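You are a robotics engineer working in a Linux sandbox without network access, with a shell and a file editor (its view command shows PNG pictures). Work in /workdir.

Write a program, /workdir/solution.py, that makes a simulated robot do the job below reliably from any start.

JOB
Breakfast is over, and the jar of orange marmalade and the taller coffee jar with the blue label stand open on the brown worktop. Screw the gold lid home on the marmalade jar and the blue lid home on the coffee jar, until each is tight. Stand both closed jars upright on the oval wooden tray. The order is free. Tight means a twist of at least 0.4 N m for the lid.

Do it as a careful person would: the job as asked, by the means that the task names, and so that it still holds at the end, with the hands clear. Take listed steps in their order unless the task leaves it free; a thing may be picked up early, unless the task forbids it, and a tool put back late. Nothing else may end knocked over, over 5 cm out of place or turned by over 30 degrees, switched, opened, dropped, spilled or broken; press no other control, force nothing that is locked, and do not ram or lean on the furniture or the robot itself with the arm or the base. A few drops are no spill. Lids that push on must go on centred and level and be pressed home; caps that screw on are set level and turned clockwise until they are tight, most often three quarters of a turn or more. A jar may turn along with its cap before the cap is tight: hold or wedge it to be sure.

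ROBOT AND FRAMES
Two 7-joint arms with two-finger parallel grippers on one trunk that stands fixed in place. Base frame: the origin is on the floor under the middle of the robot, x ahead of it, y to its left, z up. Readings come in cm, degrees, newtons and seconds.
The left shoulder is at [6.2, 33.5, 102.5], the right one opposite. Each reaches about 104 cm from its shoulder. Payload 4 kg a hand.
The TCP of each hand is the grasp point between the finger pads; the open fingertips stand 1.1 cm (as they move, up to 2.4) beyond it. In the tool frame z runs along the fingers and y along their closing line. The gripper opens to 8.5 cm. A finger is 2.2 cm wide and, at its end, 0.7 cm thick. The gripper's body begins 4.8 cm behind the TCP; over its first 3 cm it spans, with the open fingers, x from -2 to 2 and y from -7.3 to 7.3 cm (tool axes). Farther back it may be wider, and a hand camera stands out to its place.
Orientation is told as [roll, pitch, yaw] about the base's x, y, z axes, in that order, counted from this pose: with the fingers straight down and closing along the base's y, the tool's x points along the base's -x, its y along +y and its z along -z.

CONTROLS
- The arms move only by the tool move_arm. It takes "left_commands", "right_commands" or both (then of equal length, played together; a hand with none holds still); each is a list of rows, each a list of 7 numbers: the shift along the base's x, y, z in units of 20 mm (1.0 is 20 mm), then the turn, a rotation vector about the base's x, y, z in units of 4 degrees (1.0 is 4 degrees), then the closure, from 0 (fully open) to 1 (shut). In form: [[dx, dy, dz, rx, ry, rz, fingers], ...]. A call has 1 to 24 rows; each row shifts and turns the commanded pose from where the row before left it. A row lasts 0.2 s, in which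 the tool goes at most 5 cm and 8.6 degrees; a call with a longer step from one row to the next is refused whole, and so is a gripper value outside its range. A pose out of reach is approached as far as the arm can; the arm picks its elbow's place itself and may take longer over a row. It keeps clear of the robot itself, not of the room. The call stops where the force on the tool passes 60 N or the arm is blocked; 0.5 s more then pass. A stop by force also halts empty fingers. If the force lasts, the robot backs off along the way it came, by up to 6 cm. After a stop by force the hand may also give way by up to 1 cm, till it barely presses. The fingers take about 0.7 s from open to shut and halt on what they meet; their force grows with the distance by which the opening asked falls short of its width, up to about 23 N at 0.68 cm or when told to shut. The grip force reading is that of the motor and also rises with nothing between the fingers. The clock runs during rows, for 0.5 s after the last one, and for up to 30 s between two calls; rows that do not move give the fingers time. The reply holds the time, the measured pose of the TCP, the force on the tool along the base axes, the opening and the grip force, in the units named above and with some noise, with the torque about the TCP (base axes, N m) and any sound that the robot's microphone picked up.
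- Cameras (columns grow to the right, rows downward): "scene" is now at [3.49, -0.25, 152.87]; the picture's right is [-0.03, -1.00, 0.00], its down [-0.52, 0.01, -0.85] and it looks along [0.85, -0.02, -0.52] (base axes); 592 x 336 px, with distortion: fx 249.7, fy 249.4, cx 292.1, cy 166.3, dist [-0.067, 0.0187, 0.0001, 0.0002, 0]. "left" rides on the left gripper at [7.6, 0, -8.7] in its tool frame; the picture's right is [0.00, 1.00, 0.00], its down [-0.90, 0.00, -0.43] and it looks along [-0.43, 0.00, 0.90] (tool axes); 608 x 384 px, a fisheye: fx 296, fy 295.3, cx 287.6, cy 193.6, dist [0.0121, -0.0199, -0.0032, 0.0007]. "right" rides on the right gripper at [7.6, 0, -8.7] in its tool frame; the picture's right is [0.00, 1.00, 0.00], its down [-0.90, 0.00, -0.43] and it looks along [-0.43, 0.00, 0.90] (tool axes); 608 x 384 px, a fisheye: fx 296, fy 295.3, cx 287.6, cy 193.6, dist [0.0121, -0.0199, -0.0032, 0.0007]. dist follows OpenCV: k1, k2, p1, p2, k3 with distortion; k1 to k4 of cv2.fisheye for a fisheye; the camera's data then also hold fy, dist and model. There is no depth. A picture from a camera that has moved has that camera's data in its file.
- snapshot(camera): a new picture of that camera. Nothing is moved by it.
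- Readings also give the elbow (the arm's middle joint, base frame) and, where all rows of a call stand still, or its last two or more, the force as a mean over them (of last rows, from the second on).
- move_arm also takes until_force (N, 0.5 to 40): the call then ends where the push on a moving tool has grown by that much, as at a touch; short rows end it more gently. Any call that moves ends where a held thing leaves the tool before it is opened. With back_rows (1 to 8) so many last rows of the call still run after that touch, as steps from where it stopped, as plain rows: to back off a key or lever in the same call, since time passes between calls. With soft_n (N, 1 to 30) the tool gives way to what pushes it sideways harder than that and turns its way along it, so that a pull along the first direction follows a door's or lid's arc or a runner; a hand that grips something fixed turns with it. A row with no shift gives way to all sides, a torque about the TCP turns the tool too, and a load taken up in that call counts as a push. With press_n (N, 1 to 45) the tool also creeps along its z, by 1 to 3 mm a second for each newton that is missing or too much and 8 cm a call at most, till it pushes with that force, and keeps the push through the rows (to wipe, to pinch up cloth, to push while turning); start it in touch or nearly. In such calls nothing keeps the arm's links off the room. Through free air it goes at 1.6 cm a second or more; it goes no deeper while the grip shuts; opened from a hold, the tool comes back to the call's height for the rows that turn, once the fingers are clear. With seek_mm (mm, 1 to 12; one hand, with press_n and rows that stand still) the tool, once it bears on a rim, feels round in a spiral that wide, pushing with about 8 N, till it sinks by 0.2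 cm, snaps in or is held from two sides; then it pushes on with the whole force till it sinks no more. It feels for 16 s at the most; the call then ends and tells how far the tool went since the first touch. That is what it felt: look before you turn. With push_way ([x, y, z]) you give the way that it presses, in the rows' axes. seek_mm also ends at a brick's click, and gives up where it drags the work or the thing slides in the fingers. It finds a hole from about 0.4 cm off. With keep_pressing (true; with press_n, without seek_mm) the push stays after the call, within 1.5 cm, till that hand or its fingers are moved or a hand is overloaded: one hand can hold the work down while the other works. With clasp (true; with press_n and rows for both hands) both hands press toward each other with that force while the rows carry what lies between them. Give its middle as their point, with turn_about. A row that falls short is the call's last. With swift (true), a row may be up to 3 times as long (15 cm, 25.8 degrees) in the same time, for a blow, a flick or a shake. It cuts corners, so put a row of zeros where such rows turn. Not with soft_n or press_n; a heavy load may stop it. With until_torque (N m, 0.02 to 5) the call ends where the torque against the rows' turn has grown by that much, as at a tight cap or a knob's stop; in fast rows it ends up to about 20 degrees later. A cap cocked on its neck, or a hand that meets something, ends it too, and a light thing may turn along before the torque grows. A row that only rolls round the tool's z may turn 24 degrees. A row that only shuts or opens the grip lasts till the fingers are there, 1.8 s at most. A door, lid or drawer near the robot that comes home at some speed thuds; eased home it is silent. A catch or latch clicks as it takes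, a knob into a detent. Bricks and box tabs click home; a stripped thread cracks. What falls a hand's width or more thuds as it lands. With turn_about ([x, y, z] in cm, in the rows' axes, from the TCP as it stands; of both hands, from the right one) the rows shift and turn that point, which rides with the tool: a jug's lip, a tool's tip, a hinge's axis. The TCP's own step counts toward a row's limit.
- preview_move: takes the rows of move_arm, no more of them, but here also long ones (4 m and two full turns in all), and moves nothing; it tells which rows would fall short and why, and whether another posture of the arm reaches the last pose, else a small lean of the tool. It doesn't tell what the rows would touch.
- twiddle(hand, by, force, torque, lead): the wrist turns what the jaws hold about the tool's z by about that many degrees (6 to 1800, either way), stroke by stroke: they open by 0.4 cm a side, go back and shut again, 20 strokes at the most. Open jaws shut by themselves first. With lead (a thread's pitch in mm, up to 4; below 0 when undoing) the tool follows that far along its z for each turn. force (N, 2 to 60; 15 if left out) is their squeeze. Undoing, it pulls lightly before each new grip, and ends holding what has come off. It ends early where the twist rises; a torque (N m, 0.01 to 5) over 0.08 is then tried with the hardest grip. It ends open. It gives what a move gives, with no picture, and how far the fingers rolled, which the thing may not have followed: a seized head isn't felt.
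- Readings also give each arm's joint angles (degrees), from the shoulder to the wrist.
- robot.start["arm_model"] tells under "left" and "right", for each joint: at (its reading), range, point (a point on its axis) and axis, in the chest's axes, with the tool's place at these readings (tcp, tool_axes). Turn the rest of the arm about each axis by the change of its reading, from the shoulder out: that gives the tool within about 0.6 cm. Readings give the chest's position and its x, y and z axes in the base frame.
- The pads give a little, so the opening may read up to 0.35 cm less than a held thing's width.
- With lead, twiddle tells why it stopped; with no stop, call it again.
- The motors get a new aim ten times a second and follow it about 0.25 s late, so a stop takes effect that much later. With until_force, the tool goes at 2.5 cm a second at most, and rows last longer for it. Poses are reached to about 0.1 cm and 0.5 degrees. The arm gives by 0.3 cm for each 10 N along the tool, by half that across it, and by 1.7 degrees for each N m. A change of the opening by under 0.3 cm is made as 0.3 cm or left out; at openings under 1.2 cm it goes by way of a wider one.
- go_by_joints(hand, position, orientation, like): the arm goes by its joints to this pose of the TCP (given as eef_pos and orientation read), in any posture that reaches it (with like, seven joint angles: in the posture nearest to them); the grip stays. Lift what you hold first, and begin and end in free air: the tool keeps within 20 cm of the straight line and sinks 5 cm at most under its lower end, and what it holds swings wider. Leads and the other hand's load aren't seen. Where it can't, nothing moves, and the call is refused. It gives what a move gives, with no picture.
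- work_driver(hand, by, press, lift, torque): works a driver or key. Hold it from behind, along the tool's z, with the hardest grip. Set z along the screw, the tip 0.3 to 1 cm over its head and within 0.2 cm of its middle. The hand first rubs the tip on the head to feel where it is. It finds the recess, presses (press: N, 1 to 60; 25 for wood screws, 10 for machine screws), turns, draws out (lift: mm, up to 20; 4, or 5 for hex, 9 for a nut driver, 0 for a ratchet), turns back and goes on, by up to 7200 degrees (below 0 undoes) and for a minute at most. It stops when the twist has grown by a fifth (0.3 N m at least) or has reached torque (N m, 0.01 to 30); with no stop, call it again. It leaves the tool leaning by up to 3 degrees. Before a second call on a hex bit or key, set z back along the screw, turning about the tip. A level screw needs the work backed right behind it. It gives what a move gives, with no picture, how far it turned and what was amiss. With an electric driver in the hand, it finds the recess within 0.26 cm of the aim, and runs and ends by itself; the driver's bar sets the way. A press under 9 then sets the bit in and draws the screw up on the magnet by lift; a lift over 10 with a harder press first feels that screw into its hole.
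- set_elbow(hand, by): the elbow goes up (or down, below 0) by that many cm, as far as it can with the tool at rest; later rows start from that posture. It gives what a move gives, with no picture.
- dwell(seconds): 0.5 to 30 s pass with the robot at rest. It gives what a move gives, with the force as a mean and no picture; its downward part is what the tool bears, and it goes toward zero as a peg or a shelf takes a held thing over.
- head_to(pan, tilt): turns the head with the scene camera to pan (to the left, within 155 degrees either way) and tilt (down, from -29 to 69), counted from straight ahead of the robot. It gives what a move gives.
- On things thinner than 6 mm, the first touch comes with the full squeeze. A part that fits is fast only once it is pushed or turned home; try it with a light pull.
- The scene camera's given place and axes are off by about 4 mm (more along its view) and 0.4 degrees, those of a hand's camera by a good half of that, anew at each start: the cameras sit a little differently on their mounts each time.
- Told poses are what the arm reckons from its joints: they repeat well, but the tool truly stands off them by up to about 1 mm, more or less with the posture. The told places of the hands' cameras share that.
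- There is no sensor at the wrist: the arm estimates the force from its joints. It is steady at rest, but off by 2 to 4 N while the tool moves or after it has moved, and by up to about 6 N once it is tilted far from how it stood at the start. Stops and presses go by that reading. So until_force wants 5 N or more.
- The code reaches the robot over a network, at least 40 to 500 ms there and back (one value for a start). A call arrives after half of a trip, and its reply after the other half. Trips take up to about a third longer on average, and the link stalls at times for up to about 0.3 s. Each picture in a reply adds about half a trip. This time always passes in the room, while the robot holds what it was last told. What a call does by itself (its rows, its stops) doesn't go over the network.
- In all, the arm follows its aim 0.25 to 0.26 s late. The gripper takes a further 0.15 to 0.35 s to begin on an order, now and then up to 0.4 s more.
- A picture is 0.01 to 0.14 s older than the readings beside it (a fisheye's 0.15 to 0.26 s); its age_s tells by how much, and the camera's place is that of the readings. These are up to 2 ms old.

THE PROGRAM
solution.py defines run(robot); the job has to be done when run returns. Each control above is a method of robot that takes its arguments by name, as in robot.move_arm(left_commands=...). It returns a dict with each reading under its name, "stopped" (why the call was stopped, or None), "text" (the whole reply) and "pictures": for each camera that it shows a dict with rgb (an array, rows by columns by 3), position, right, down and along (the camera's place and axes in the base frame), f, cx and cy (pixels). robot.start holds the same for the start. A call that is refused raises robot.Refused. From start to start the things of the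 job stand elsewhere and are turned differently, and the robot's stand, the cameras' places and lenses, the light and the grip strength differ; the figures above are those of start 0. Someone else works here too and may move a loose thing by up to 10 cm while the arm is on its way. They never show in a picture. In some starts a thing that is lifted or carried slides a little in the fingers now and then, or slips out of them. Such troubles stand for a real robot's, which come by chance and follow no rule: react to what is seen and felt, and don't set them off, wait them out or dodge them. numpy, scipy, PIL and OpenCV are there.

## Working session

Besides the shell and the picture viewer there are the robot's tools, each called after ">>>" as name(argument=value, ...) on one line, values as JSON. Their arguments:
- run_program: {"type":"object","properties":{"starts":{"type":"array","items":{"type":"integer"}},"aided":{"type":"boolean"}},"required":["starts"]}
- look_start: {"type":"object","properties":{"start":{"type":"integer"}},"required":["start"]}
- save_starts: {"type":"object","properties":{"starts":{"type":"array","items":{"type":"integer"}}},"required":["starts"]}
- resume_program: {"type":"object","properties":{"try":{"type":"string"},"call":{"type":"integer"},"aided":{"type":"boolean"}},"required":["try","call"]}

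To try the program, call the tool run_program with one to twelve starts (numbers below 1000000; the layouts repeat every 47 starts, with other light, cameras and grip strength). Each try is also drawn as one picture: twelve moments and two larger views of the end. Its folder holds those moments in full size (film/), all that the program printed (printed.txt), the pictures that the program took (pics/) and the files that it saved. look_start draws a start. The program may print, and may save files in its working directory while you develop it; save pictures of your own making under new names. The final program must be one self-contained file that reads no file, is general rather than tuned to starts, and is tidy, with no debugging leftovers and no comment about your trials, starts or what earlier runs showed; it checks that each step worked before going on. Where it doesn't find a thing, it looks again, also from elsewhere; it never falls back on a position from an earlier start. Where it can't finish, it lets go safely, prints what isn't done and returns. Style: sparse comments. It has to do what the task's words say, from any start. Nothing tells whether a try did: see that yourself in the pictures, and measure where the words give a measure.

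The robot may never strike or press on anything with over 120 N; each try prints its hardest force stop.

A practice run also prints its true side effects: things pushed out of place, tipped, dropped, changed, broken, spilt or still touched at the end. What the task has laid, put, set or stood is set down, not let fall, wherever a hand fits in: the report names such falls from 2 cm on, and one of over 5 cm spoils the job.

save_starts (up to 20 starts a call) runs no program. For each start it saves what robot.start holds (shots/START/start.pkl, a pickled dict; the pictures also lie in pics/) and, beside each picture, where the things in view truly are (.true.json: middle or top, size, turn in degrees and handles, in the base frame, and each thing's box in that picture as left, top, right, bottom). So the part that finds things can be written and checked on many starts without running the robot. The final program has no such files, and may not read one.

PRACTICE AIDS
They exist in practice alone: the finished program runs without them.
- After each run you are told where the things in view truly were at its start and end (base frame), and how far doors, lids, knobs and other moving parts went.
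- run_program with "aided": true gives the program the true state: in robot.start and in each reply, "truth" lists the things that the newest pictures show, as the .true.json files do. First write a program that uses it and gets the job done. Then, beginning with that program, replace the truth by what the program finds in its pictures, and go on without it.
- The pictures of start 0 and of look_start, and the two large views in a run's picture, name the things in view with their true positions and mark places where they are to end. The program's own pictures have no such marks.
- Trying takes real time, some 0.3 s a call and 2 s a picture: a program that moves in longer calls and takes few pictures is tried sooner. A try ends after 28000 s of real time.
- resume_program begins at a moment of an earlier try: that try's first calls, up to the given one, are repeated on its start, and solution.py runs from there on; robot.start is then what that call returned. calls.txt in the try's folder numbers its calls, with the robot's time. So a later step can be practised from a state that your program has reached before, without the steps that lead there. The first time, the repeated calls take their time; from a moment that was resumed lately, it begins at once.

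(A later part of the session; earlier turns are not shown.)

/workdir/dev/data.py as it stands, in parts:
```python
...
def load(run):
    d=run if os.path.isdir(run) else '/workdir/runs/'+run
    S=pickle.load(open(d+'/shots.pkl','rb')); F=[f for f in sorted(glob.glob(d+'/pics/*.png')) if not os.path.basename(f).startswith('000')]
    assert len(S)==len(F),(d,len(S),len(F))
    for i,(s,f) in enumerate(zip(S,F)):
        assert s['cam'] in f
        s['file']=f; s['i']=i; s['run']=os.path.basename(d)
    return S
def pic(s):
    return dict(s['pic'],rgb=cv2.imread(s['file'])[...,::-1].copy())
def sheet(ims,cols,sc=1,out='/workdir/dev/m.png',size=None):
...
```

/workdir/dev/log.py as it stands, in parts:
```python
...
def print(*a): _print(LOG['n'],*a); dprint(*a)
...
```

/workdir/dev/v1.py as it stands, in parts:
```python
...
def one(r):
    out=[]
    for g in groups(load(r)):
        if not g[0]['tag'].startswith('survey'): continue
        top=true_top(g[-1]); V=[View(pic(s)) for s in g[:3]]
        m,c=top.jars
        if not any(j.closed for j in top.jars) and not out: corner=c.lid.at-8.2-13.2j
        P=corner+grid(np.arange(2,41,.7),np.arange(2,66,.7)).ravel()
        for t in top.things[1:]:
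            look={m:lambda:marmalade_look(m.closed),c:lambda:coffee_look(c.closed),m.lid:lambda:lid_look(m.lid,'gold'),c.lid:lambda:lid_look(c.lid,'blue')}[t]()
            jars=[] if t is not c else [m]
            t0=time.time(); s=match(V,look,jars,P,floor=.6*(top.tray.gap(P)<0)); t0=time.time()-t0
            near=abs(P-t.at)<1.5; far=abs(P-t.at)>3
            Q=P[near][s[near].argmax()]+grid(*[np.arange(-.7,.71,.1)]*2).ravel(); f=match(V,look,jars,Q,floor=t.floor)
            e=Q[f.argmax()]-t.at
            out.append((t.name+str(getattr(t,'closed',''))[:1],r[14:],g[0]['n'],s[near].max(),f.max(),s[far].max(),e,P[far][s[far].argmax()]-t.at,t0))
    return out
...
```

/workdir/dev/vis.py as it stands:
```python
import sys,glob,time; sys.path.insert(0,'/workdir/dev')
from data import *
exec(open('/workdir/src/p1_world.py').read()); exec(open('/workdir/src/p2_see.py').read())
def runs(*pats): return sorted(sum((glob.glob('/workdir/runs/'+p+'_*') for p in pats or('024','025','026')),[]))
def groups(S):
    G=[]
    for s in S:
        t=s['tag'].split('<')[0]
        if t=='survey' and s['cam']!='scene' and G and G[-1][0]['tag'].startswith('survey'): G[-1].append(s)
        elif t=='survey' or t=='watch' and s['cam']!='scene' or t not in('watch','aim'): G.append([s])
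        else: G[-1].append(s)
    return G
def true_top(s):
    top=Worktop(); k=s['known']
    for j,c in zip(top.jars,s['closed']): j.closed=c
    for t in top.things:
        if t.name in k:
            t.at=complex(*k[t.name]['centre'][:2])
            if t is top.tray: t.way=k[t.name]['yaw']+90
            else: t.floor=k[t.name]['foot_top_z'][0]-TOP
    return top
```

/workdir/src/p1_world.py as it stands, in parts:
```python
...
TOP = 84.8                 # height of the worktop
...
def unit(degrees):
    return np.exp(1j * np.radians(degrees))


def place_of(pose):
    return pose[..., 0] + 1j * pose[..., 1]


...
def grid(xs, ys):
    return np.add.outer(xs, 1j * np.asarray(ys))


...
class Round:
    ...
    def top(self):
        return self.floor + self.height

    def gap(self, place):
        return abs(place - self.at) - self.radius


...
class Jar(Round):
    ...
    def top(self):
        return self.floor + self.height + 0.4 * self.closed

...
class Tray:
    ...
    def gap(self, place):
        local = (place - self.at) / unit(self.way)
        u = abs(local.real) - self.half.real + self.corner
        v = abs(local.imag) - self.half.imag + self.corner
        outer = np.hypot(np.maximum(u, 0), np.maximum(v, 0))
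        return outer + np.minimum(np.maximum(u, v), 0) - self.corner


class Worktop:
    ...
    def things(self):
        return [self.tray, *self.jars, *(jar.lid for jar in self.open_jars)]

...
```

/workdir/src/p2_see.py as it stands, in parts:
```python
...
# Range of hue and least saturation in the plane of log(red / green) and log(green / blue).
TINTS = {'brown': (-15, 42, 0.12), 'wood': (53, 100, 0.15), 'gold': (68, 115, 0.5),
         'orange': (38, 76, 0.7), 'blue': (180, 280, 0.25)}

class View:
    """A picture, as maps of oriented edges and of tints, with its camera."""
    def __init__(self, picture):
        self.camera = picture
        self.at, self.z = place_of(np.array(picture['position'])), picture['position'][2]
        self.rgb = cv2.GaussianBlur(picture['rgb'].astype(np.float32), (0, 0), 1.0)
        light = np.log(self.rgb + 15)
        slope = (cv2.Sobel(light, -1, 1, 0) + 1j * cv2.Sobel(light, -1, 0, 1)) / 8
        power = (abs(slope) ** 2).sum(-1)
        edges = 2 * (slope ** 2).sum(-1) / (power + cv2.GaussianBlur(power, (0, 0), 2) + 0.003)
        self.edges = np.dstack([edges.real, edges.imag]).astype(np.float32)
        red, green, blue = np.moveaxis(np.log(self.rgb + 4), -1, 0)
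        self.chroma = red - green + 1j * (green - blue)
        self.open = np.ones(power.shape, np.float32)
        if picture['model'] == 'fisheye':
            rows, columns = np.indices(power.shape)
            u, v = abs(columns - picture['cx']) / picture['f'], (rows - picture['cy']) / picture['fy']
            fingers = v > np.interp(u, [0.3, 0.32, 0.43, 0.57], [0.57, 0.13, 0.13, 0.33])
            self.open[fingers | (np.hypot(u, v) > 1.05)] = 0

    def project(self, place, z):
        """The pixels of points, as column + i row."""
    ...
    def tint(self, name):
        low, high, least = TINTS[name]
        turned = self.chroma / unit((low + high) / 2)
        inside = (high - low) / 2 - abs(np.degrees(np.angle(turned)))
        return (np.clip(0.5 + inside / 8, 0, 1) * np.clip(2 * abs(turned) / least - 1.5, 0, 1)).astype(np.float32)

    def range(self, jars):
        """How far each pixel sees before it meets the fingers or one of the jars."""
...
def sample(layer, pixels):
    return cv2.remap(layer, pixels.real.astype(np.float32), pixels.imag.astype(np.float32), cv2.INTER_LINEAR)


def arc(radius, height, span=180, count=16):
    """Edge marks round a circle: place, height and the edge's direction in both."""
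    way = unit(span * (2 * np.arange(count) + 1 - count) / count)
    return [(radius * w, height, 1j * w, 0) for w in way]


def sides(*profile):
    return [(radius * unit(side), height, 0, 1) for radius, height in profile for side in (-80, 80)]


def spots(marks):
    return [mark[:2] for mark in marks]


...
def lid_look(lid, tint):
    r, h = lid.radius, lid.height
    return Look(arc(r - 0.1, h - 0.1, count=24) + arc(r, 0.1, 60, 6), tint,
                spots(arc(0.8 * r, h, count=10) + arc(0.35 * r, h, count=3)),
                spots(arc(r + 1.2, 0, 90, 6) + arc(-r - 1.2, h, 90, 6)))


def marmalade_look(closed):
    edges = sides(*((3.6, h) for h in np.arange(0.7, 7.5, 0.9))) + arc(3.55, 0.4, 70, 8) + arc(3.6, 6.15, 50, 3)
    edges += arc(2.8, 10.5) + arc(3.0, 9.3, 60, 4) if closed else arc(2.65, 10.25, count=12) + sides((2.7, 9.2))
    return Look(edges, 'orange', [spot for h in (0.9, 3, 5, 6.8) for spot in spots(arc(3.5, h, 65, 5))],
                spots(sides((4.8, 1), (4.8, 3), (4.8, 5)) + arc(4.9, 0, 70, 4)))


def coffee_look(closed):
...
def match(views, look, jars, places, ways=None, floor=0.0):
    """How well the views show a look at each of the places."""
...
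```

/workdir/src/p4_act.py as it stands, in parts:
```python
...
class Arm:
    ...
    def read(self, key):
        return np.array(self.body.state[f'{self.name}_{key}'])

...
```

```bash
cd /workdir/dev; cat >> vis.py <<'E'
def look_of(top,t):
    m,c=top.jars
    return {m:lambda:marmalade_look(m.closed),c:lambda:coffee_look(c.closed),m.lid:lambda:lid_look(m.lid,'gold'),c.lid:lambda:lid_look(c.lid,'blue'),top.tray:tray_look}[t]()
def crop(s,top,t,at=None,half=9,size=260,tint=True):
    v=View(pic(s)); L=look_of(top,t); at=t.at if at is None else at; o=np.exp(1j*np.angle(v.at-at)); fl=getattr(t,'floor',0)
    if t is top.tray: o=unit(t.way); half=20
    px=v.project(at+o*L.edges[0],TOP+fl+L.edges[1].real); c=v.project(np.array(at),TOP+t.top/2)
    d=np.hypot(abs(v.at-at),v.z-TOP-t.top/2); k=size/2/(half*v.camera['f']/d)
    M=np.array([[k,0,size/2-k*c.real],[0,k,size/2-k*c.imag]]); im=cv2.warpAffine(pic(s)['rgb'],M,(size,size),flags=cv2.INTER_CUBIC)
    for q in (px-c)*k+size/2*(1+1j): cv2.circle(im,(int(q.real),int(q.imag)),1,(0,255,0),-1)
    out=[(im,f"{s['run'][:3]}_{s['run'][9:]} {s['n']} {s['cam']}")]
    if tint: out.append((cv2.warpAffine((v.tint(L.tint)*255).astype('u1'),M,(size,size)),''))
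    return out
def group(run,n): return [g for g in groups(load(run)) if g[0]['n']==n][0]
E
python - <<'E'
from vis import *
ims=[]
for r,n,k in (('026_start22',199,0),('024_start10',166,0),('026_start33',72,0),('026_start18',4,1),('026_start18',31,1)):
    g=group(r,n); top=true_top(g[-1])
    for s in g[:3]: ims+=crop(s,top,top.jars[k])
sheet(ims,6,1,size=(260,260))
E
```

```text
(no output)
```

View /workdir/dev/m.png

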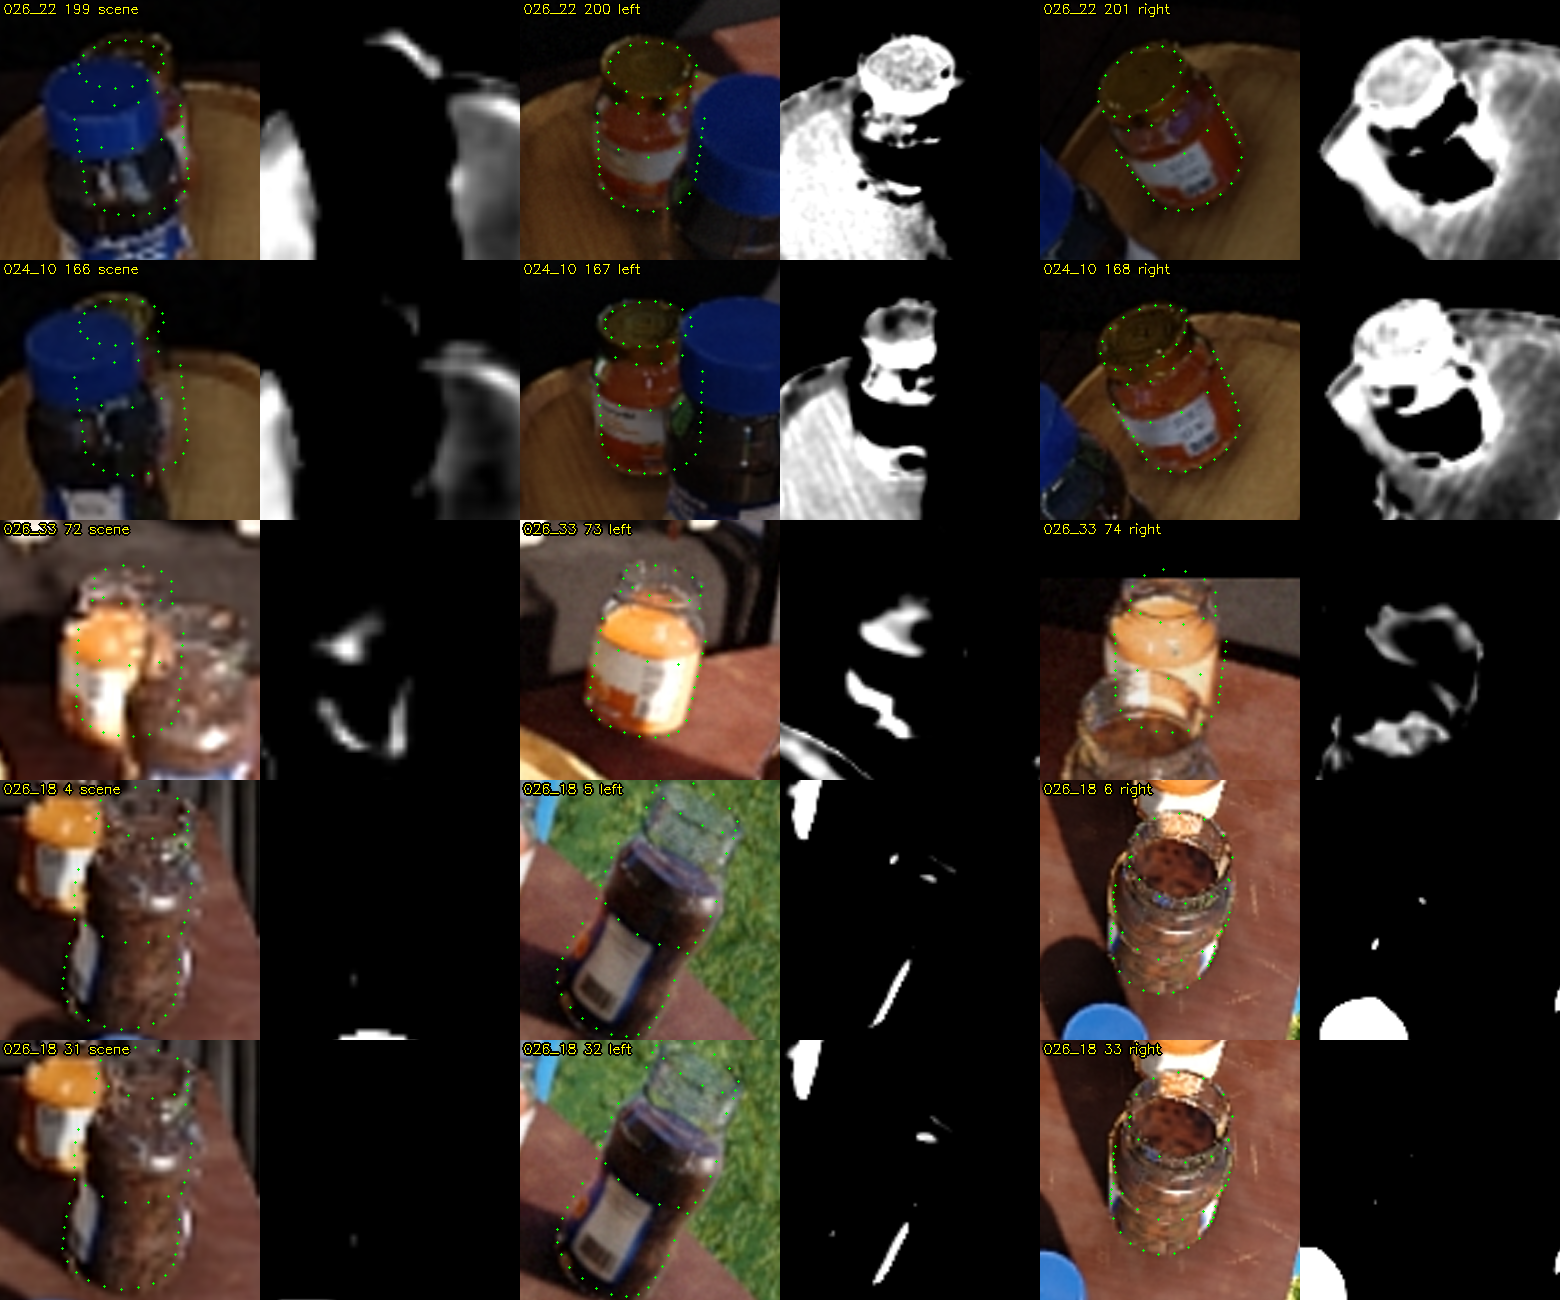

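```bash
cd /workdir/dev; cat > col2.py <<'E'
from vis import *
from multiprocessing import Pool
def one(r):
    rng=np.random.default_rng(0); D={}; corner=None
    for s in load(r):
        if not s['tag'].startswith(('survey','aim','watch')): continue
        if 'blue lid' not in s['known'] or len(s['known'])<5: continue
        top=true_top(s); v=View(pic(s)); m,c=top.jars
        if any(t.at is None for t in top.things): continue
        if corner is None: corner=c.lid.at-8.2-13.2j
        if 'close' in s['tag'] and s['cam']!='left' or s['tag'].startswith('watch') and s['cam']=='scene': continue
        def add(n,P,z,jars):
            px=v.project(P,z)[None]; ok=(sample(v.range(jars),px)>abs(P-v.at))[0]&(px.real>2)[0]&(px.imag>2)[0]
            D.setdefault(n,[]).append(sample(v.rgb,px)[0][ok])
        disc=lambda n:np.sqrt(rng.uniform(0,1,n))*unit(rng.uniform(0,360,n))
        P=corner+rng.uniform(1.5,39,60)+1j*rng.uniform(1.5,66,60); P=P[np.min([t.gap(P) for t in top.things],0)>2.5]
        add('brown',P,TOP,top.things[1:])
        add('wood',top.tray.at+unit(top.tray.way)*(lambda d:d.real*15+10.5j*d.imag)(disc(30)),TOP+.7,top.jars)
        for j,n in ((m,'gold'),(c,'blue')):
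            if j.closed: add(n,j.at+2.2*disc(15),TOP+j.top-.2,[k for k in top.jars if k is not j])
            else: add(n,j.lid.at+2.2*disc(15),TOP+j.lid.top,top.jars)
        o=np.exp(1j*np.angle(v.at-m.at))
        add('orange',m.at+3.4*o*unit(rng.uniform(-50,50,20)),TOP+m.floor+rng.choice([1.0,1.2,6.9,7.2,7.5],20),[c])
        o=np.exp(1j*np.angle(v.at-c.at))
        add('coffee',c.at+3.7*o*unit(rng.uniform(-50,50,20)),TOP+c.floor+rng.uniform(9,12,20),[m])
    return {k:np.vstack(x) for k,x in D.items()}
if __name__=='__main__':
    O=Pool(2).map(one,runs()); pickle.dump(O,open('col.pkl','wb'))
    D={k:np.vstack([o[k] for o in O]) for k in O[0]}; out=[]
    for c in (4,40,150):
        im=np.full((600,600,3),255,np.uint8); k=260*(c+90)/94
        X=lambda x:(x*k+200).astype(int); Y=lambda y:(450-y*k).astype(int)
        cv2.line(im,(200,0),(200,599),(0,0,0)); cv2.line(im,(0,450),(599,450),(0,0,0))
        A=[]
        for n,col in zip(('brown','wood','gold','blue','orange','coffee'),((0,0,200),(200,0,200),(0,160,0),(255,0,0),(0,160,255),(0,0,0))):
            v=np.log(D[n][np.random.permutation(len(D[n]))[:6000]]+c); A.append(np.c_[Y(v[:,1]-v[:,2]).clip(0,599),X(v[:,0]-v[:,1]).clip(0,599),np.tile(col,(len(v),1))])
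        A=np.random.permutation(np.vstack(A)); im[A[:,0],A[:,1]]=A[:,2:]; out.append(im)
    cv2.imwrite('m.png',np.hstack(out)); print({k:len(v) for k,v in D.items()})
E
python col2.py
```

```text
{'brown': 22385, 'wood': 18866, 'gold': 12080, 'blue': 12351, 'orange': 17301, 'coffee': 18737}
```

View /workdir/dev/m.png

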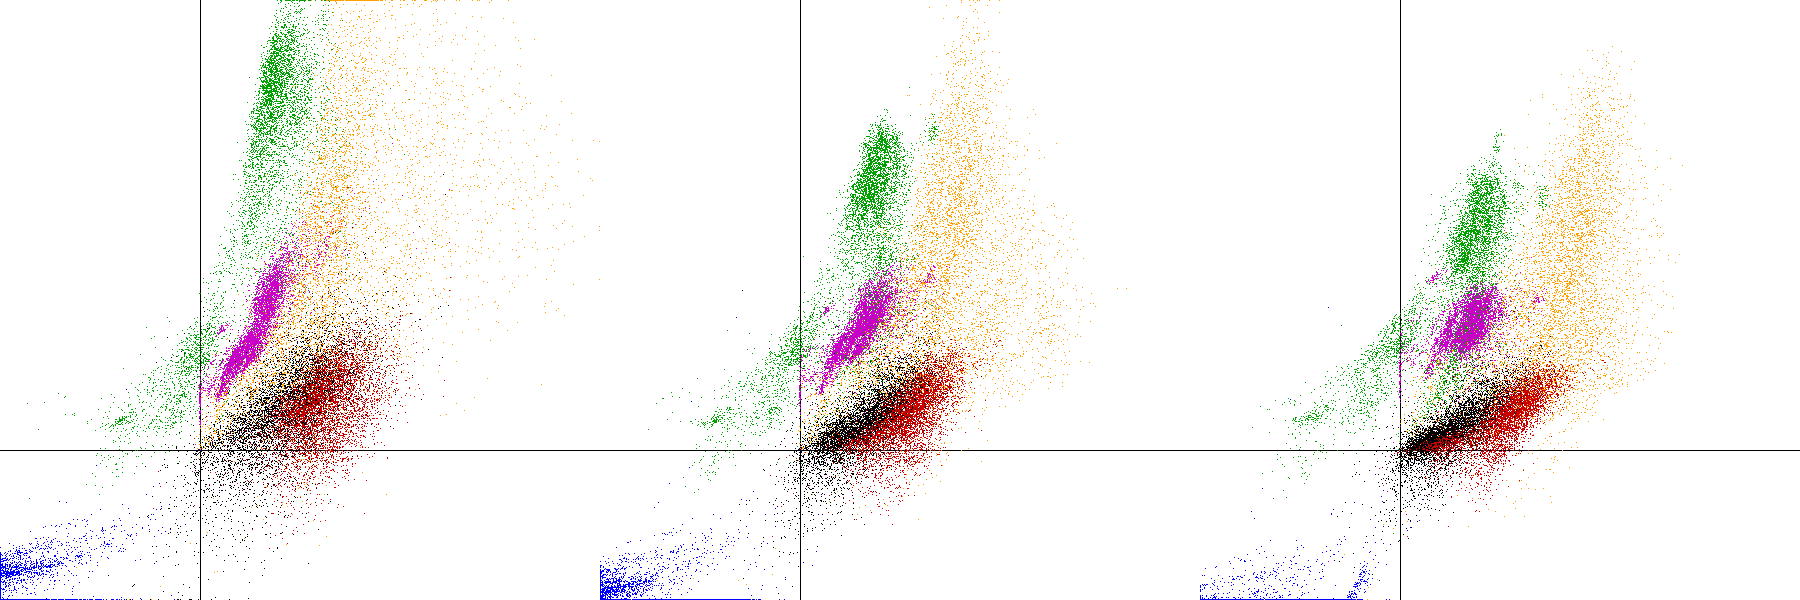

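```bash
cd /workdir; python - <<'E'
s=open('src/p2_see.py').read()
s=s.replace("""TINTS = {'brown': (-15, 42, 0.12), 'wood': (53, 100, 0.15), 'gold': (68, 115, 0.5),
         'orange': (38, 76, 0.7), 'blue': (180, 280, 0.25)}""","""TINTS = {'brown': (-20, 36, 0.03), 'wood': (42, 100, 0.07), 'gold': (58, 150, 0.08),
         'orange': (27, 64, 0.26), 'blue': (185, 290, 0.06)}""").replace("np.log(self.rgb + 4)","np.log(self.rgb + 150)")
open('src/p2_see.py','w').write(s)
s=open('dev/v1.py').read()
s=s.replace("jars=[] if t is not c else [m]","jars=[] if t not in top.jars else [k for k in top.things[1:] if k is not t and (k is not c or c.closed) and not (k is m and c.closed)]")
s=s.replace("near=abs(P-t.at)<1.5;","s[np.min([abs(top.tray.gap(P)+.3)]+[k.gap(P) for k in jars],0)<t.radius-1.5]=-1; near=abs(P-t.at)<1.5;")
open('dev/v1.py','w').write(s)
E
cd dev; python - <<'E'
from vis import *
O=pickle.load(open('col.pkl','rb')); D={k:np.vstack([o[k] for o in O]) for k in O[0]}
for k,x in D.items():
    v=View.__new__(View); r,g,b=np.log(x+150).T; v.chroma=r-g+1j*(g-b); print(k,{t:round(float(v.tint(t).mean()),2) for t in TINTS})
E
time python v1.py 1
```

```text
brown {'brown': 0.96, 'wood': 0.0, 'gold': 0.0, 'orange': 0.02, 'blue': 0.0}
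wood {'brown': 0.0, 'wood': 0.99, 'gold': 0.7, 'orange': 0.14, 'blue': 0.0}
gold {'brown': 0.0, 'wood': 0.87, 'gold': 0.86, 'orange': 0.07, 'blue': 0.01}
blue {'brown': 0.0, 'wood': 0.0, 'gold': 0.0, 'orange': 0.0, 'blue': 1.0}
orange {'brown': 0.3, 'wood': 0.58, 'gold': 0.13, 'orange': 0.63, 'blue': 0.0}
coffee {'brown': 0.69, 'wood': 0.04, 'gold': 0.01, 'orange': 0.01, 'blue': 0.02}
blue lid 124 true [1.03 1.2  1.62 1.71 1.74] false [0.3  0.36 0.52 0.65 0.78] margin [0.47 0.7  1.03 1.25 1.29] err [0.   0.   0.22 0.71 0.85] (-0.01+0.11j) t 0.07
     024_start2 111 1.03 1.03 0.55 0.7j (12.6-4.2j)
     025_start16 88 1.13 1.18 0.6 (-0.1+0.1j) (8.5+0.7j)
     026_start26 4 1.36 1.44 0.78 (-0.2+0.3j) (24.6-2.8j)
coffee jarF 124 true [0.31 0.34 0.56 0.75 0.78] false [0.17 0.19 0.22 0.32 0.37] margin [0.03 0.07 0.3  0.45 0.51] err [0.   0.11 0.41 0.73 0.85] (0.09+0.09j) t 0.1
     025_start11 4 0.27 0.34 0.25 (-0.1+0j) (-32.5+29.8j)
     025_start11 101 0.28 0.35 0.25 (-0.1+0.1j) (-32.5+29.8j)
     025_start11 79 0.28 0.33 0.24 (-0.1+0j) (-32.5+29.8j)
coffee jarT 79 true [0.69 0.76 0.99 1.11 1.15] false [0.19 0.19 0.27 0.35 0.45] margin [0.3  0.43 0.65 0.83 0.88] err [0.   0.1  0.28 0.64 0.99] (0.05+0.13j) t 0.11
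     026_start26 264 0.65 0.69 0.35 (-0.2-0.5j) (-3.4+0.2j)
     026_start34 96 0.72 0.77 0.36 (-0.3+0.1j) (3-0.4j)
     025_start9 237 0.82 0.87 0.45 (-0.3+0.1j) (2.8-1.1j)
gold lid 88 true [1.19 1.26 1.43 1.56 1.62] false [0.34 0.39 0.49 0.63 0.69] margin [0.64 0.68 0.86 1.03 1.07] err [0.1  0.1  0.36 0.63 0.72] (-0.09+0.17j) t 0.07
     025_start20 31 1.15 1.31 0.51 (-0.1-0.1j) (-4.4+10.8j)
     026_start33 147 1.34 1.41 0.69 0.4j (27.1-1.1j)
     026_start34 117 1.26 1.28 0.61 (0.1-0.4j) (0.5+33.2j)
marmalade jarF 88 true [0.48 0.53 0.84 1.15 1.35] false [0.24 0.31 0.39 0.48 0.62] margin [0.03 0.09 0.4  0.71 0.77] err [0.1  0.1  0.34 0.78 1.03] (0.06+0.17j) t 0.09
     026_start18 31 0.51 0.55 0.48 (-0.6+0.1j) (4.4+0.3j)
     026_start18 4 0.52 0.58 0.48 (-0.5+0.1j) (4.4+0.3j)
     025_start18 4 0.54 0.59 0.46 (-0.5+0.1j) (3.7+0.3j)
marmalade jarT 115 true [0.37 0.49 0.7  1.08 1.16] false [0.17 0.22 0.33 0.4  0.57] margin [0.05 0.08 0.34 0.65 0.72] err [0.1  0.1  0.36 0.79 1.17] (0.18+0.15j) t 0.1
     026_start18 184 0.39 0.5 0.34 (-0.1+0.1j) (-6.8-2j)
     024_start6 180 0.44 0.53 0.37 (0.2+0.2j) (-1.9-7j)
     026_start29 188 0.38 0.49 0.31 (-0.3+0.2j) (-5.2-9.1j)
real	0m41.682s
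user	1m15.162s
sys	0m3.986s
```

```bash
cd /workdir/dev; cat > v2.py <<'E'
from vis import *
from multiprocessing import Pool
def one(r):
    out=[]
    for s in load(r):
        if not s['tag'].startswith('survey') or 'blue lid' not in s['truth'] or s['closed'][1] or s['i']>10: continue
        top=true_top(s); v=View(pic(s)); t=top.jars[1].lid; L=look_of(top,t); best=[]
        cam=dict(v.camera); o=np.exp(1j*np.angle(v.at-t.at))
        px=v.project(t.at+o*L.edges[0],TOP+L.edges[1].real); al=v.project(t.at+o*(L.edges[0]+.05*L.edges[2]),TOP+L.edges[1].real)-px
        if sample(v.open,px[None]).min()<1: continue
        D=grid(*[np.arange(-5,5.1,.1)]*2).ravel(); e=sample(v.edges,px+D[:,None]).view(np.complex64)[...,0]
        sc=-(e*np.exp(-2j*np.angle(al))).real.mean(1); out.append((s['cam'],r,D[sc.argmax()]))
    return out
if __name__=='__main__':
    O=sum(Pool(2).map(one,runs()),[])
    for c in('scene','left','right'):
        d=np.array([np.mean([o[2] for o in O if o[0]==c and o[1]==r]) for r in {o[1] for o in O if o[0]==c}]); print(c,len(d),d.mean().round(2),d.real.std().round(2),d.imag.std().round(2))
E
python v2.py
```

```text
scene 30 (-0.72-0.08j) 1.12 0.87
left 30 (0.37+0.44j) 1.56 1.45
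right 30 (-1.37-0.04j) 1.22 1.03
```

```bash
cd /workdir/dev; cat > v3.py <<'E'
from vis import *
from multiprocessing import Pool
def layers(v):
    if not hasattr(v,'L'):
        L={t:v.tint(t) for t in TINTS}; m=np.hypot(v.edges[...,0],v.edges[...,1])
        light=np.log(v.rgb+15); sl=(cv2.Sobel(light,-1,1,0)+1j*cv2.Sobel(light,-1,0,1))/8; pw=cv2.GaussianBlur((abs(sl)**2).sum(-1),(0,0),1.5)
        L['busy']=pw/(pw+.003); L['plain']=L['brown']*(1-L['busy'])
        L['grey']=np.clip(1.5-abs(v.chroma)/.08,0,1).astype('f4'); L['white']=L['grey']*np.clip((v.rgb.min(-1)-70)/80,0,1); L['bright']=v.rgb.max(-1)/255
        v.L={k:x.astype('f4') for k,x in L.items()}
    return v.L
band=lambda r,*hs:[s for h in hs for s in spots(arc(r,h,65,5))]
def parts(k,closed):
    if k==0:
        E={'sides':sides(*((3.6,h) for h in np.arange(.7,7.5,.9))),'base':arc(3.55,.4,70,8),'label':arc(3.6,6.15,50,4),'rim':arc(2.8,10.5) if closed else arc(2.65,10.25),'neck':arc(3.,9.3,60,4) if closed else sides((2.7,9.2),(2.7,9.9)),'fill':arc(-2.6,8,80,6)}
        S={'low':band(3.5,.9),'mid':band(3.5,2.7,4.7),'high':band(3.3,6.8,7.7),'top':spots(arc(1.8,10.6,count=6)),'out':spots(sides((4.8,1),(4.8,3),(4.8,5))+arc(4.9,0,70,4))}
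    else:
        E={'sides':sides(*zip((4,4.05,4.05,4,3.85),(.8,1.8,2.8,3.8,5))),'sides2':sides(*zip((3.7,3.8,3.9,3.9,3.8),(7.2,8.2,9.3,10.4,11.5))),'base':arc(3.95,.7,70,8),'label':arc(3.75,8.3,60,5),'rim':arc(3.1,16.45) if closed else arc(2.95,16.2),'neck':sides((3.25,14.4),(3.25,15.7))+arc(3.25,13.85,60,5) if closed else sides((3.,14.5),(3.,15.6)),'fill':arc(-2.6,13.2,80,6)}
        S={'mid':band(3.8,2.5,4.5,7),'high':band(3.8,9.5,11.5),'neck':band(3.1,14,15.5),'top':spots(arc(1.8,16.5,count=6)),'out':spots(sides((5.2,1),(5.2,4),(5.2,8))+arc(5.3,0,70,4))}
    return E,S
def feats(V,k,closed,jars,P,fl):
    E,S=parts(k,closed); F={}; seen=0
    for v in V:
        turn=np.exp(1j*np.angle(v.at-P))[:,None]; far=v.range(jars); base=TOP+fl[:,None]; vis=[]
        for n,e in E.items():
            e=np.array(e).T; pl,z=P[:,None]+turn*e[0],base+e[1].real; px=v.project(pl,z); al=v.project(pl+.05*turn*e[2],z+.05*e[3].real)-px
            ok=sample(far,px)>abs(pl-v.at); vis.append(ok)
            F['e_'+n]=F.get('e_'+n,0)+(-(sample(v.edges,px).view(np.complex64)[...,0]*np.exp(-2j*np.angle(al))).real*ok).mean(1)
        seen=seen+np.hstack(vis).mean(1)
        for n,e in S.items():
            e=np.array(e).T; pl=P[:,None]+turn*e[0]; px=v.project(pl,base+e[1].real); ok=sample(far,px)>abs(pl-v.at)
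            for l,x in layers(v).items(): F[n+'_'+l]=F.get(n+'_'+l,0)+(sample(x,px)*ok).mean(1)
    return list(F),np.array(list(F.values())).T/(seen[:,None]+.5)
def one(r):
    out=[]; corner=None; rng=np.random.default_rng(0)
    for g in groups(load(r)):
        if not g[0]['tag'].startswith(('survey','watch')): continue
        top=true_top(g[-1]); m,c=top.jars
        if corner is None: corner=c.lid.at-8.2-13.2j
        sv=g[0]['tag'].startswith('survey')
        if not sv and (g[0]['cam']!='left' or len(g)<3): continue
        V=[View(pic(s)) for s in (g[:3] if sv else [g[0],g[2]])]
        for k,t in enumerate(top.jars):
            if not sv and abs(t.at-V[1].at)>min(abs(j.at-V[1].at)+100*(abs(np.angle((j.at-V[1].at)/place_of(V[1].camera['along'])))>.1) for j in top.jars)+.01: continue
            if not sv and abs(np.angle((t.at-V[1].at)/place_of(V[1].camera['along'])))>.1: continue
            P=corner+grid(np.arange(2,41,.7),np.arange(2,66,.7)).ravel()
            jars=[x for x in top.things[1:] if x is not t and (x is not c or c.closed) and not (x is m and c.closed)]
            P=P[np.min([abs(top.tray.gap(P)+.3)]+[x.gap(P) for x in jars],0)>t.radius-1.5]
            s=match(V,look_of(top,t),jars,P,floor=.6*(top.tray.gap(P)<0))
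            Q=t.at+grid(*[np.arange(-.6,.61,.2)]*2).ravel(); q=Q[match(V,look_of(top,t),jars,Q,floor=t.floor).argmax()]
            far=abs(P-t.at)>2; neg=P[far][np.argsort(-s[far])]; neg=np.r_[neg[:150],rng.choice(neg[150:],150)]
            A=np.r_[q,neg]; n,X=feats(V,k,t.closed,jars,A,.6*(top.tray.gap(A)<0)); out.append(((k,t.closed),n,X,r[14:],g[0]['n']))
    return out
if __name__=='__main__': pickle.dump(sum(Pool(2).map(one,runs()),[]),open('feat.pkl','wb'))
E
time python v3.py
cat > v3b.py <<'E'
import pickle,numpy as np
from scipy.optimize import minimize
O=pickle.load(open('feat.pkl','rb'))
for key in sorted({o[0] for o in O}):
    A=[o for o in O if o[0]==key]; n=A[0][1]; X=np.array([o[2] for o in A]); pos,neg=X[:,0],X[:,1:].reshape(-1,len(n))
    def fit(idx):
        p,q=pos[:,idx],neg[:,idx]
        def f(w):
            a=p@w[:-1]+w[-1]; b=q@w[:-1]+w[-1]; sa=1/(1+np.exp(a)); sb=1/(1+np.exp(-b))
            return np.logaddexp(0,-a).mean()+30*np.logaddexp(0,b).mean()+2e-4*(w[:-1]**2).sum(), np.r_[-sa@p/len(p)+30*sb@q/len(q)+4e-4*w[:-1],-sa.mean()+30*sb.mean()]
        r=minimize(f,np.zeros(len(idx)+1),jac=True,method='L-BFGS-B'); return r.fun,r.x
    idx=[i for i,x in enumerate(n) if x.startswith('e_')]; print(key,len(A))
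    for it in range(6):
        l,w=fit(idx); s=X[...,idx]@w[:-1]+w[-1]; print('  ',round(l,3),n[idx[-1]],'pos',np.percentile(s[:,0],[0,2,50]).round(1),'neg',np.percentile(s[:,1:].max(1),[50,98,100]).round(1),'margin',np.percentile(s[:,0]-s[:,1:].max(1),[0,2,50]).round(1))
        if it<5: idx.append(min((i for i in range(len(n)) if i not in idx),key=lambda i:fit(idx+[i])[0]))
    print('  ',{n[i]:round(float(x),1) for i,x in zip(idx,w)},w[-1].round(1))
E
time python v3b.py
```

```text
(0, False) 120
   0.15 e_fill pos [-1.4 -0.1  7.3] neg [-2.9  0.4  1.1] margin [-0.1  1.6 10.3]
   0.122 high_orange pos [-1.1  0.6  8.2] neg [-3.2  0.3  1.8] margin [ 1.4  2.2 11. ]
   0.114 out_brown pos [-1.   0.7  8.1] neg [-3.1  0.1  1.8] margin [ 1.3  2.6 10.8]
   0.109 low_busy pos [-0.8  0.9  7.8] neg [-3.3 -0.3  1.8] margin [ 1.4  2.8 10.9]
   0.103 low_grey pos [-0.7  1.1  7.8] neg [-3.7 -0.6  1.8] margin [ 1.8  3.4 11.3]
   0.099 mid_white pos [-0.5  1.3  7.5] neg [-3.8 -0.4  1.8] margin [ 1.9  3.4 11.3]
   {'e_sides': 6.8, 'e_base': 6.2, 'e_label': 4.6, 'e_rim': 5.8, 'e_neck': 1.1, 'e_fill': 5.0, 'high_orange': 4.9, 'out_brown': 3.1, 'low_busy': 3.5, 'low_grey': -4.3, 'mid_white': 3.1} -15.6
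(0, True) 144
   0.113 e_fill pos [0.8 1.3 6.2] neg [-3.8 -1.1 -0.3] margin [ 3.5  5.3 10.3]
   0.085 top_wood pos [1.1 2.2 6. ] neg [-4.  -1.8 -1.3] margin [ 4.   5.4 10.1]
   0.075 low_orange pos [1.5 2.  6.2] neg [-4.3 -1.7 -0.5] margin [ 4.7  6.2 10.5]
   0.07 top_gold pos [1.5 2.3 6.5] neg [-4.2 -2.1 -1.5] margin [ 4.9  6.5 10.4]
   0.064 high_gold pos [1.8 2.5 6.3] neg [-4.3 -1.7 -1.3] margin [ 4.8  6.1 10.5]
   0.062 top_brown pos [2.  2.6 6.2] neg [-4.3 -1.7 -1.2] margin [ 4.7  6.  10.4]
   {'e_sides': 5.8, 'e_base': 5.0, 'e_label': 4.9, 'e_rim': 8.1, 'e_neck': 4.2, 'e_fill': 1.0, 'top_wood': 2.1, 'low_orange': 3.4, 'top_gold': 3.6, 'high_gold': -3.4, 'top_brown': -2.2} -12.1
(1, False) 158
   0.141 e_fill pos [-1.1  0.9  7.4] neg [-3.3  1.8  2.5] margin [ 3.1  4.4 10.2]
   0.126 out_brown pos [-0.3  1.1  7.4] neg [-3.4  1.6  2.4] margin [ 3.8  4.3 10.4]
   0.121 mid_busy pos [-0.2  1.2  7.2] neg [-3.6  1.8  2.6] margin [ 3.6  4.4 10.3]
   0.117 high_brown pos [0.  1.2 7.1] neg [-3.5  1.3  2.1] margin [ 3.5  4.4 10.4]
   0.114 high_busy pos [-0.   1.2  7. ] neg [-3.5  1.2  2.1] margin [ 3.2  4.3 10.3]
   0.112 mid_plain pos [0.  1.2 6.9] neg [-3.5  1.2  2.1] margin [ 3.3  4.3 10.3]
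   {'e_sides': 8.1, 'e_sides2': 6.4, 'e_base': 8.1, 'e_label': 3.9, 'e_rim': 6.3, 'e_neck': 5.1, 'e_fill': 2.0, 'out_brown': 3.8, 'mid_busy': 2.3, 'high_brown': 2.9, 'high_busy': 2.7, 'mid_plain': -2.7} -18.5
(1, True) 108
   0.067 e_fill pos [1.1 1.9 7.3] neg [-4.3 -1.3 -0.1] margin [ 3.4  5.9 11.9]
   0.056 top_blue pos [1.2 2.1 7. ] neg [-4.5 -0.7  0.2] margin [ 3.7  6.3 11.4]
   0.052 neck_blue pos [1.4 2.3 6.8] neg [-4.4 -0.6  0.3] margin [ 3.2  5.7 11.1]
   0.049 high_brown pos [1.9 2.3 6.7] neg [-4.2 -0.6  0. ] margin [ 3.4  5.9 10.8]
   0.048 mid_white pos [2.  2.4 6.7] neg [-4.3 -0.9  0.2] margin [ 3.6  5.8 10.8]
   0.047 neck_busy pos [2.2 2.5 6.5] neg [-4.2 -1.   0.3] margin [ 3.9  6.1 10.8]
   {'e_sides': 4.0, 'e_sides2': 3.8, 'e_base': 4.0, 'e_label': 3.6, 'e_rim': 4.9, 'e_neck': 6.1, 'e_fill': -0.4, 'top_blue': 3.2, 'neck_blue': 2.8, 'high_brown': 2.1, 'mid_white': 2.2, 'neck_busy': 1.9} -15.4
real	1m6.013s
user	2m0.336s
sys	0m2.583s

real	1m4.035s
user	2m6.847s
sys	0m0.135s
```

```bash
cd /workdir/dev; cat >> vis.py <<'E'
def centre_shots(r):
    out=[]; S=[s for s in load(r) if s['tag'].startswith('centre')]
    for a,b in zip(S[::2],S[1::2]):
        top=true_top(b); p=place_of(a['pic']['position']); t=min((t for t in top.things[1:] if t.at is not None),key=lambda t:abs(t.at-p)); out.append((top,t,a,b))
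    return out
E
python - <<'E'
from vis import *
ims={}
for r in runs()[::3]:
    for top,t,a,b in centre_shots(r):
        v=View(pic(a)); G=t.at+grid(*[np.arange(-4.5,4.5,.05)]*2); im=sample(pic(a)['rgb'],v.project(G,TOP+t.height))
        ims.setdefault(t.name,[]).append((im,r[14:].replace('start','')))
sheet(sum((v[:10] for v in ims.values()),[]),10,1,size=(180,180))
E
```

```text
(no output)
```

View /workdir/dev/m.png

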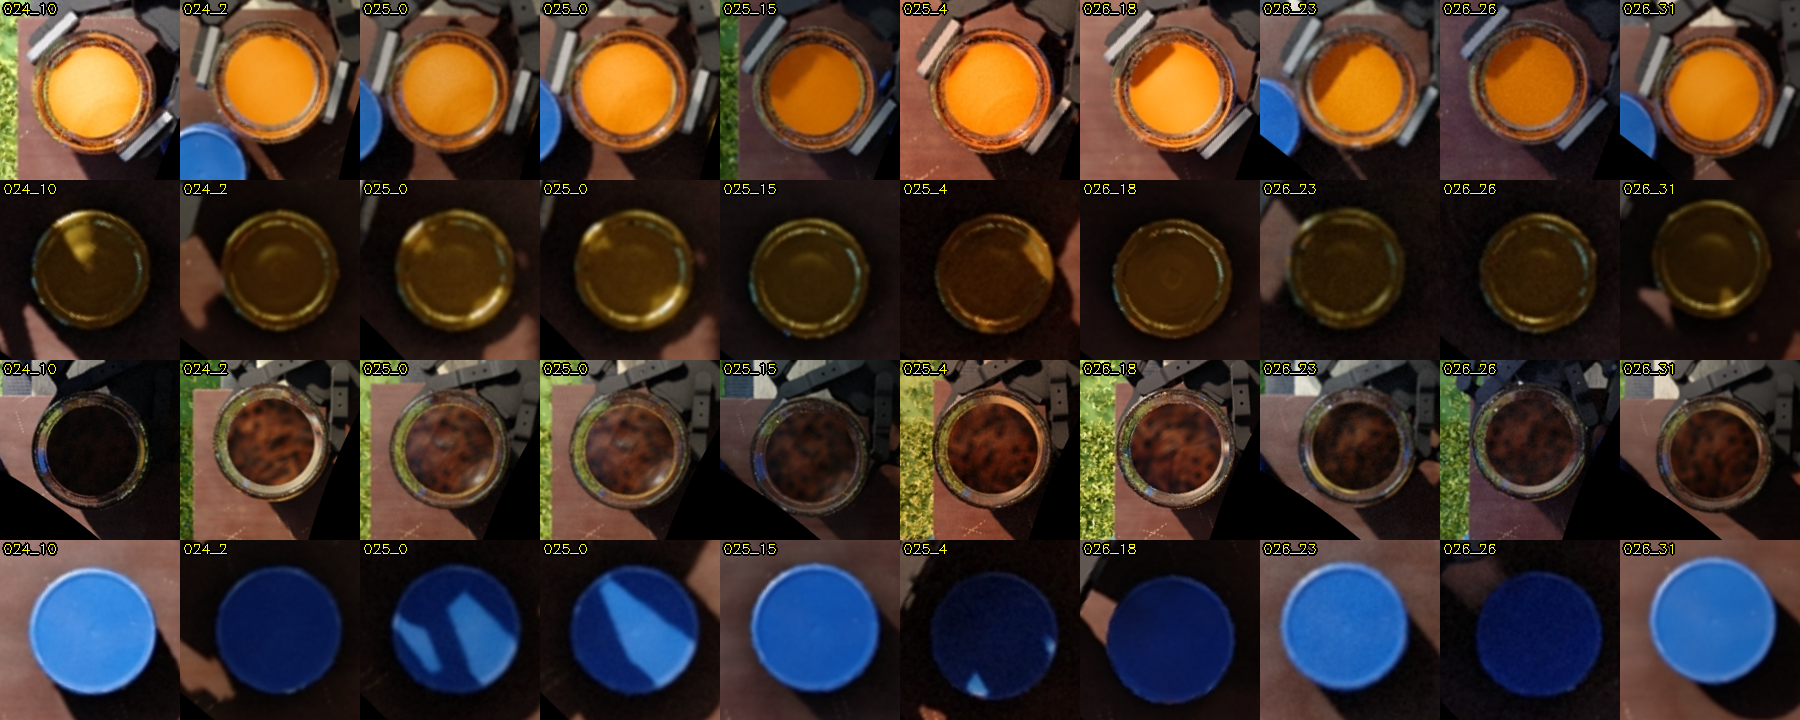

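```bash
cd /workdir/dev; cat > v4.py <<'E'
from vis import *
from multiprocessing import Pool
RS=np.arange(1.9,3.6,.05); W=unit(np.arange(0,360,4))
def rings(v,t,P,rs):
    pl=P[:,None,None]+rs[:,None]*W; z=TOP+t.height; px=v.project(pl,z); al=v.project(pl+.05j*W,z)-px
    e=sample(v.edges,px.reshape(len(P),-1)).view(np.complex64).reshape(px.shape)
    light=sample(np.log(v.rgb+15),px.reshape(len(P),-1)).reshape(*px.shape,3)
    return -(e*np.exp(-2j*np.angle(al))).real.mean(-1), light
def one(r):
    out=[]
    for top,t,a,b in centre_shots(r):
        res=[];hs=[];prof=[]
        for s in (a,b):
            v=View(pic(s)); P=t.at+grid(*[np.arange(-.7,.71,.07)]*2).ravel(); e,_=rings(v,t,P,RS); c=P[(e.clip(0)**2).sum(1).argmax()]
            P=c+grid(*[np.arange(-.16,.161,.016)]*2).ravel(); e,L=rings(v,t,P,RS); m={}
            m['all2']=(e.clip(0)**2).sum(1); m['all4']=(e.clip(0)**4).sum(1); m['max']=e.max(1)
            m['in']=e[:,RS<2.6].max(1); m['out']=e[:,RS>2.85].max(1)
            d=np.diff(L,axis=1); m['sym']=(np.tanh(d/.08).mean(2)**2).sum((1,2))
            u=d/np.sqrt((d**2).sum((1,3),keepdims=True)+.01); m['symn']=(u.mean(2)**2).sum((1,2))
            res.append({k:P[x.argmax()] for k,x in m.items()}); prof.append(e[m['all2'].argmax()])
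            hs.append(np.exp(1j*np.angle(-place_of(v.camera['along']))))
        o={}
        for k in res[0]:
            off=(res[0][k]-res[1][k])/(hs[0]-hs[1]); o[k]=(res[0][k]-off*hs[0]-t.at,off)
        out.append((t.name,r,o,np.mean(prof,0),s['known'][t.name]['tilt']))
    return out
if __name__=='__main__':
    O=sum(Pool(2).map(one,runs()),[]); pickle.dump(O,open('cen.pkl','wb'))
    for n in sorted({o[0] for o in O}):
        A=[o for o in O if o[0]==n]; p=np.mean([o[3] for o in A],0); print(n,len(A),' '.join(f'{r:.2f}:{x:.2f}' for r,x in zip(RS[::2],p[::2])))
        for k in A[0][2]:
            e=np.array([o[2][k][0] for o in A]); mo={r:np.median([np.real(o[2]['symn'][1]) for o in O if o[1]==r])+1j*np.median([np.imag(o[2]['symn'][1]) for o in O if o[1]==r]) for r in runs()}
            f=np.array([o[2][k][1]-mo[o[1]] for o in A])
            print('   ',k,e.mean().round(3),'sd',e.std().round(3),'max',abs(e).max().round(2),'offset dev',f.mean().round(3),f.std().round(3))
    for k in O[0][2]:
        d=np.array([a[2][k][0]-b[2][k][0] for a,b in zip(O[::2],O[1::2])]); print(k,d.mean().round(3),np.percentile(abs(d),[50,75,90,100]).round(3))
E
time python v4.py
```

```text
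blue lid 31 1.90:0.00 2.00:-0.02 2.10:-0.02 2.20:-0.02 2.30:-0.01 2.40:0.00 2.50:0.07 2.60:0.21 2.70:0.48 2.80:0.70 2.90:0.60 3.00:0.53 3.10:0.92 3.20:1.20 3.30:1.11 3.40:0.73 3.50:0.32
    all2 (-0.026-0.016j) sd 0.118 max 0.21 offset dev (0.001+0.012j) 0.028
    all4 (-0.024-0.016j) sd 0.118 max 0.2 offset dev (-0+0.013j) 0.027
    max (-0.016-0.011j) sd 0.116 max 0.21 offset dev (-0.002+0.012j) 0.026
    in (-0.083+0.052j) sd 0.235 max 0.44 offset dev (-0.018+0.014j) 0.139
    out (-0.016-0.011j) sd 0.116 max 0.21 offset dev (-0.002+0.012j) 0.026
    sym (-0.042-0.024j) sd 0.119 max 0.23 offset dev (-0.001+0.012j) 0.026
    symn (-0.025-0.017j) sd 0.115 max 0.2 offset dev (-0.002+0.012j) 0.028
coffee jar 31 1.90:0.06 2.00:0.04 2.10:0.32 2.20:1.03 2.30:0.65 2.40:0.31 2.50:0.29 2.60:0.43 2.70:0.57 2.80:0.61 2.90:0.66 3.00:0.69 3.10:0.42 3.20:0.14 3.30:0.05 3.40:0.01 3.50:-0.01
    all2 (0.007+0.022j) sd 0.078 max 0.14 offset dev (0.003-0.014j) 0.051
    all4 (0.009+0.021j) sd 0.079 max 0.15 offset dev (0.004-0.014j) 0.051
    max (0.009+0.021j) sd 0.083 max 0.15 offset dev (0.004-0.014j) 0.05
    in (0.009+0.021j) sd 0.083 max 0.15 offset dev (0.004-0.014j) 0.05
    out (0.014+0.014j) sd 0.103 max 0.23 offset dev (0.006-0.012j) 0.072
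    sym (0.03+0.026j) sd 0.086 max 0.2 offset dev (0.001-0.017j) 0.045
    symn (0.023+0.028j) sd 0.087 max 0.19 offset dev (-0.005-0.017j) 0.045
gold lid 30 1.90:0.11 2.00:0.12 2.10:0.45 2.20:0.84 2.30:0.66 2.40:0.11 2.50:0.43 2.60:0.73 2.70:0.66 2.80:0.50 2.90:0.76 3.00:1.13 3.10:1.00 3.20:0.51 3.30:0.20 3.40:0.18 3.50:0.22
    all2 (0.003-0.004j) sd 0.106 max 0.19 offset dev (0.006+0.006j) 0.028
    all4 (-0-0.004j) sd 0.106 max 0.19 offset dev (0.004+0.007j) 0.03
    max (0.019+0.012j) sd 0.13 max 0.32 offset dev 0.006j 0.033
    in (0.002-0.014j) sd 0.12 max 0.23 offset dev (0.003+0.013j) 0.057
    out (0.019+0.012j) sd 0.13 max 0.32 offset dev 0.007j 0.032
    sym (-0.02-0.024j) sd 0.131 max 0.29 offset dev (0.004+0.01j) 0.042
    symn (-0.007-0.013j) sd 0.117 max 0.28 offset dev (0.004+0.004j) 0.03
marmalade jar 30 1.90:0.30 2.00:0.56 2.10:0.89 2.20:0.94 2.30:0.81 2.40:0.64 2.50:0.60 2.60:0.58 2.70:0.67 2.80:0.62 2.90:0.60 3.00:0.62 3.10:0.63 3.20:0.57 3.30:0.33 3.40:0.16 3.50:0.15
    all2 (0.032+0.027j) sd 0.146 max 0.35 offset dev (-0.006-0j) 0.039
    all4 (-0.011-0.005j) sd 0.112 max 0.21 offset dev (-0-0.009j) 0.027
    max (-0.022-0.002j) sd 0.109 max 0.21 offset dev (0.001-0.006j) 0.032
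    in (-0.017-0.001j) sd 0.116 max 0.28 offset dev (-0.005-0.007j) 0.04
    out (0.054+0.074j) sd 0.156 max 0.32 offset dev (-0.01-0j) 0.079
    sym (0.029-0.007j) sd 0.102 max 0.21 offset dev (-0.001-0.005j) 0.023
    symn (0.029-0.005j) sd 0.1 max 0.21 offset dev (-0.002-0.004j) 0.021
all2 (0.031+0.034j) [0.09  0.115 0.162 0.267]
all4 (0.012+0.019j) [0.075 0.115 0.147 0.205]
max (-0.007+0.01j) [0.071 0.118 0.149 0.364]
in (0.038-0.009j) [0.155 0.232 0.287 0.41 ]
out (0.032+0.043j) [0.13  0.171 0.221 0.289]
sym (0.06+0.033j) [0.101 0.146 0.19  0.267]
symn (0.042+0.026j) [0.082 0.117 0.146 0.247]
numpy/_core/fromnumeric.py:3860: RuntimeWarning: Mean of empty slice.
  return _methods._mean(a, axis=axis, dtype=dtype,
numpy/_core/_methods.py:144: RuntimeWarning: invalid value encountered in scalar divide
  ret = ret.dtype.type(ret / rcount)

real	0m55.708s
user	1m37.763s
sys	0m5.795s
```

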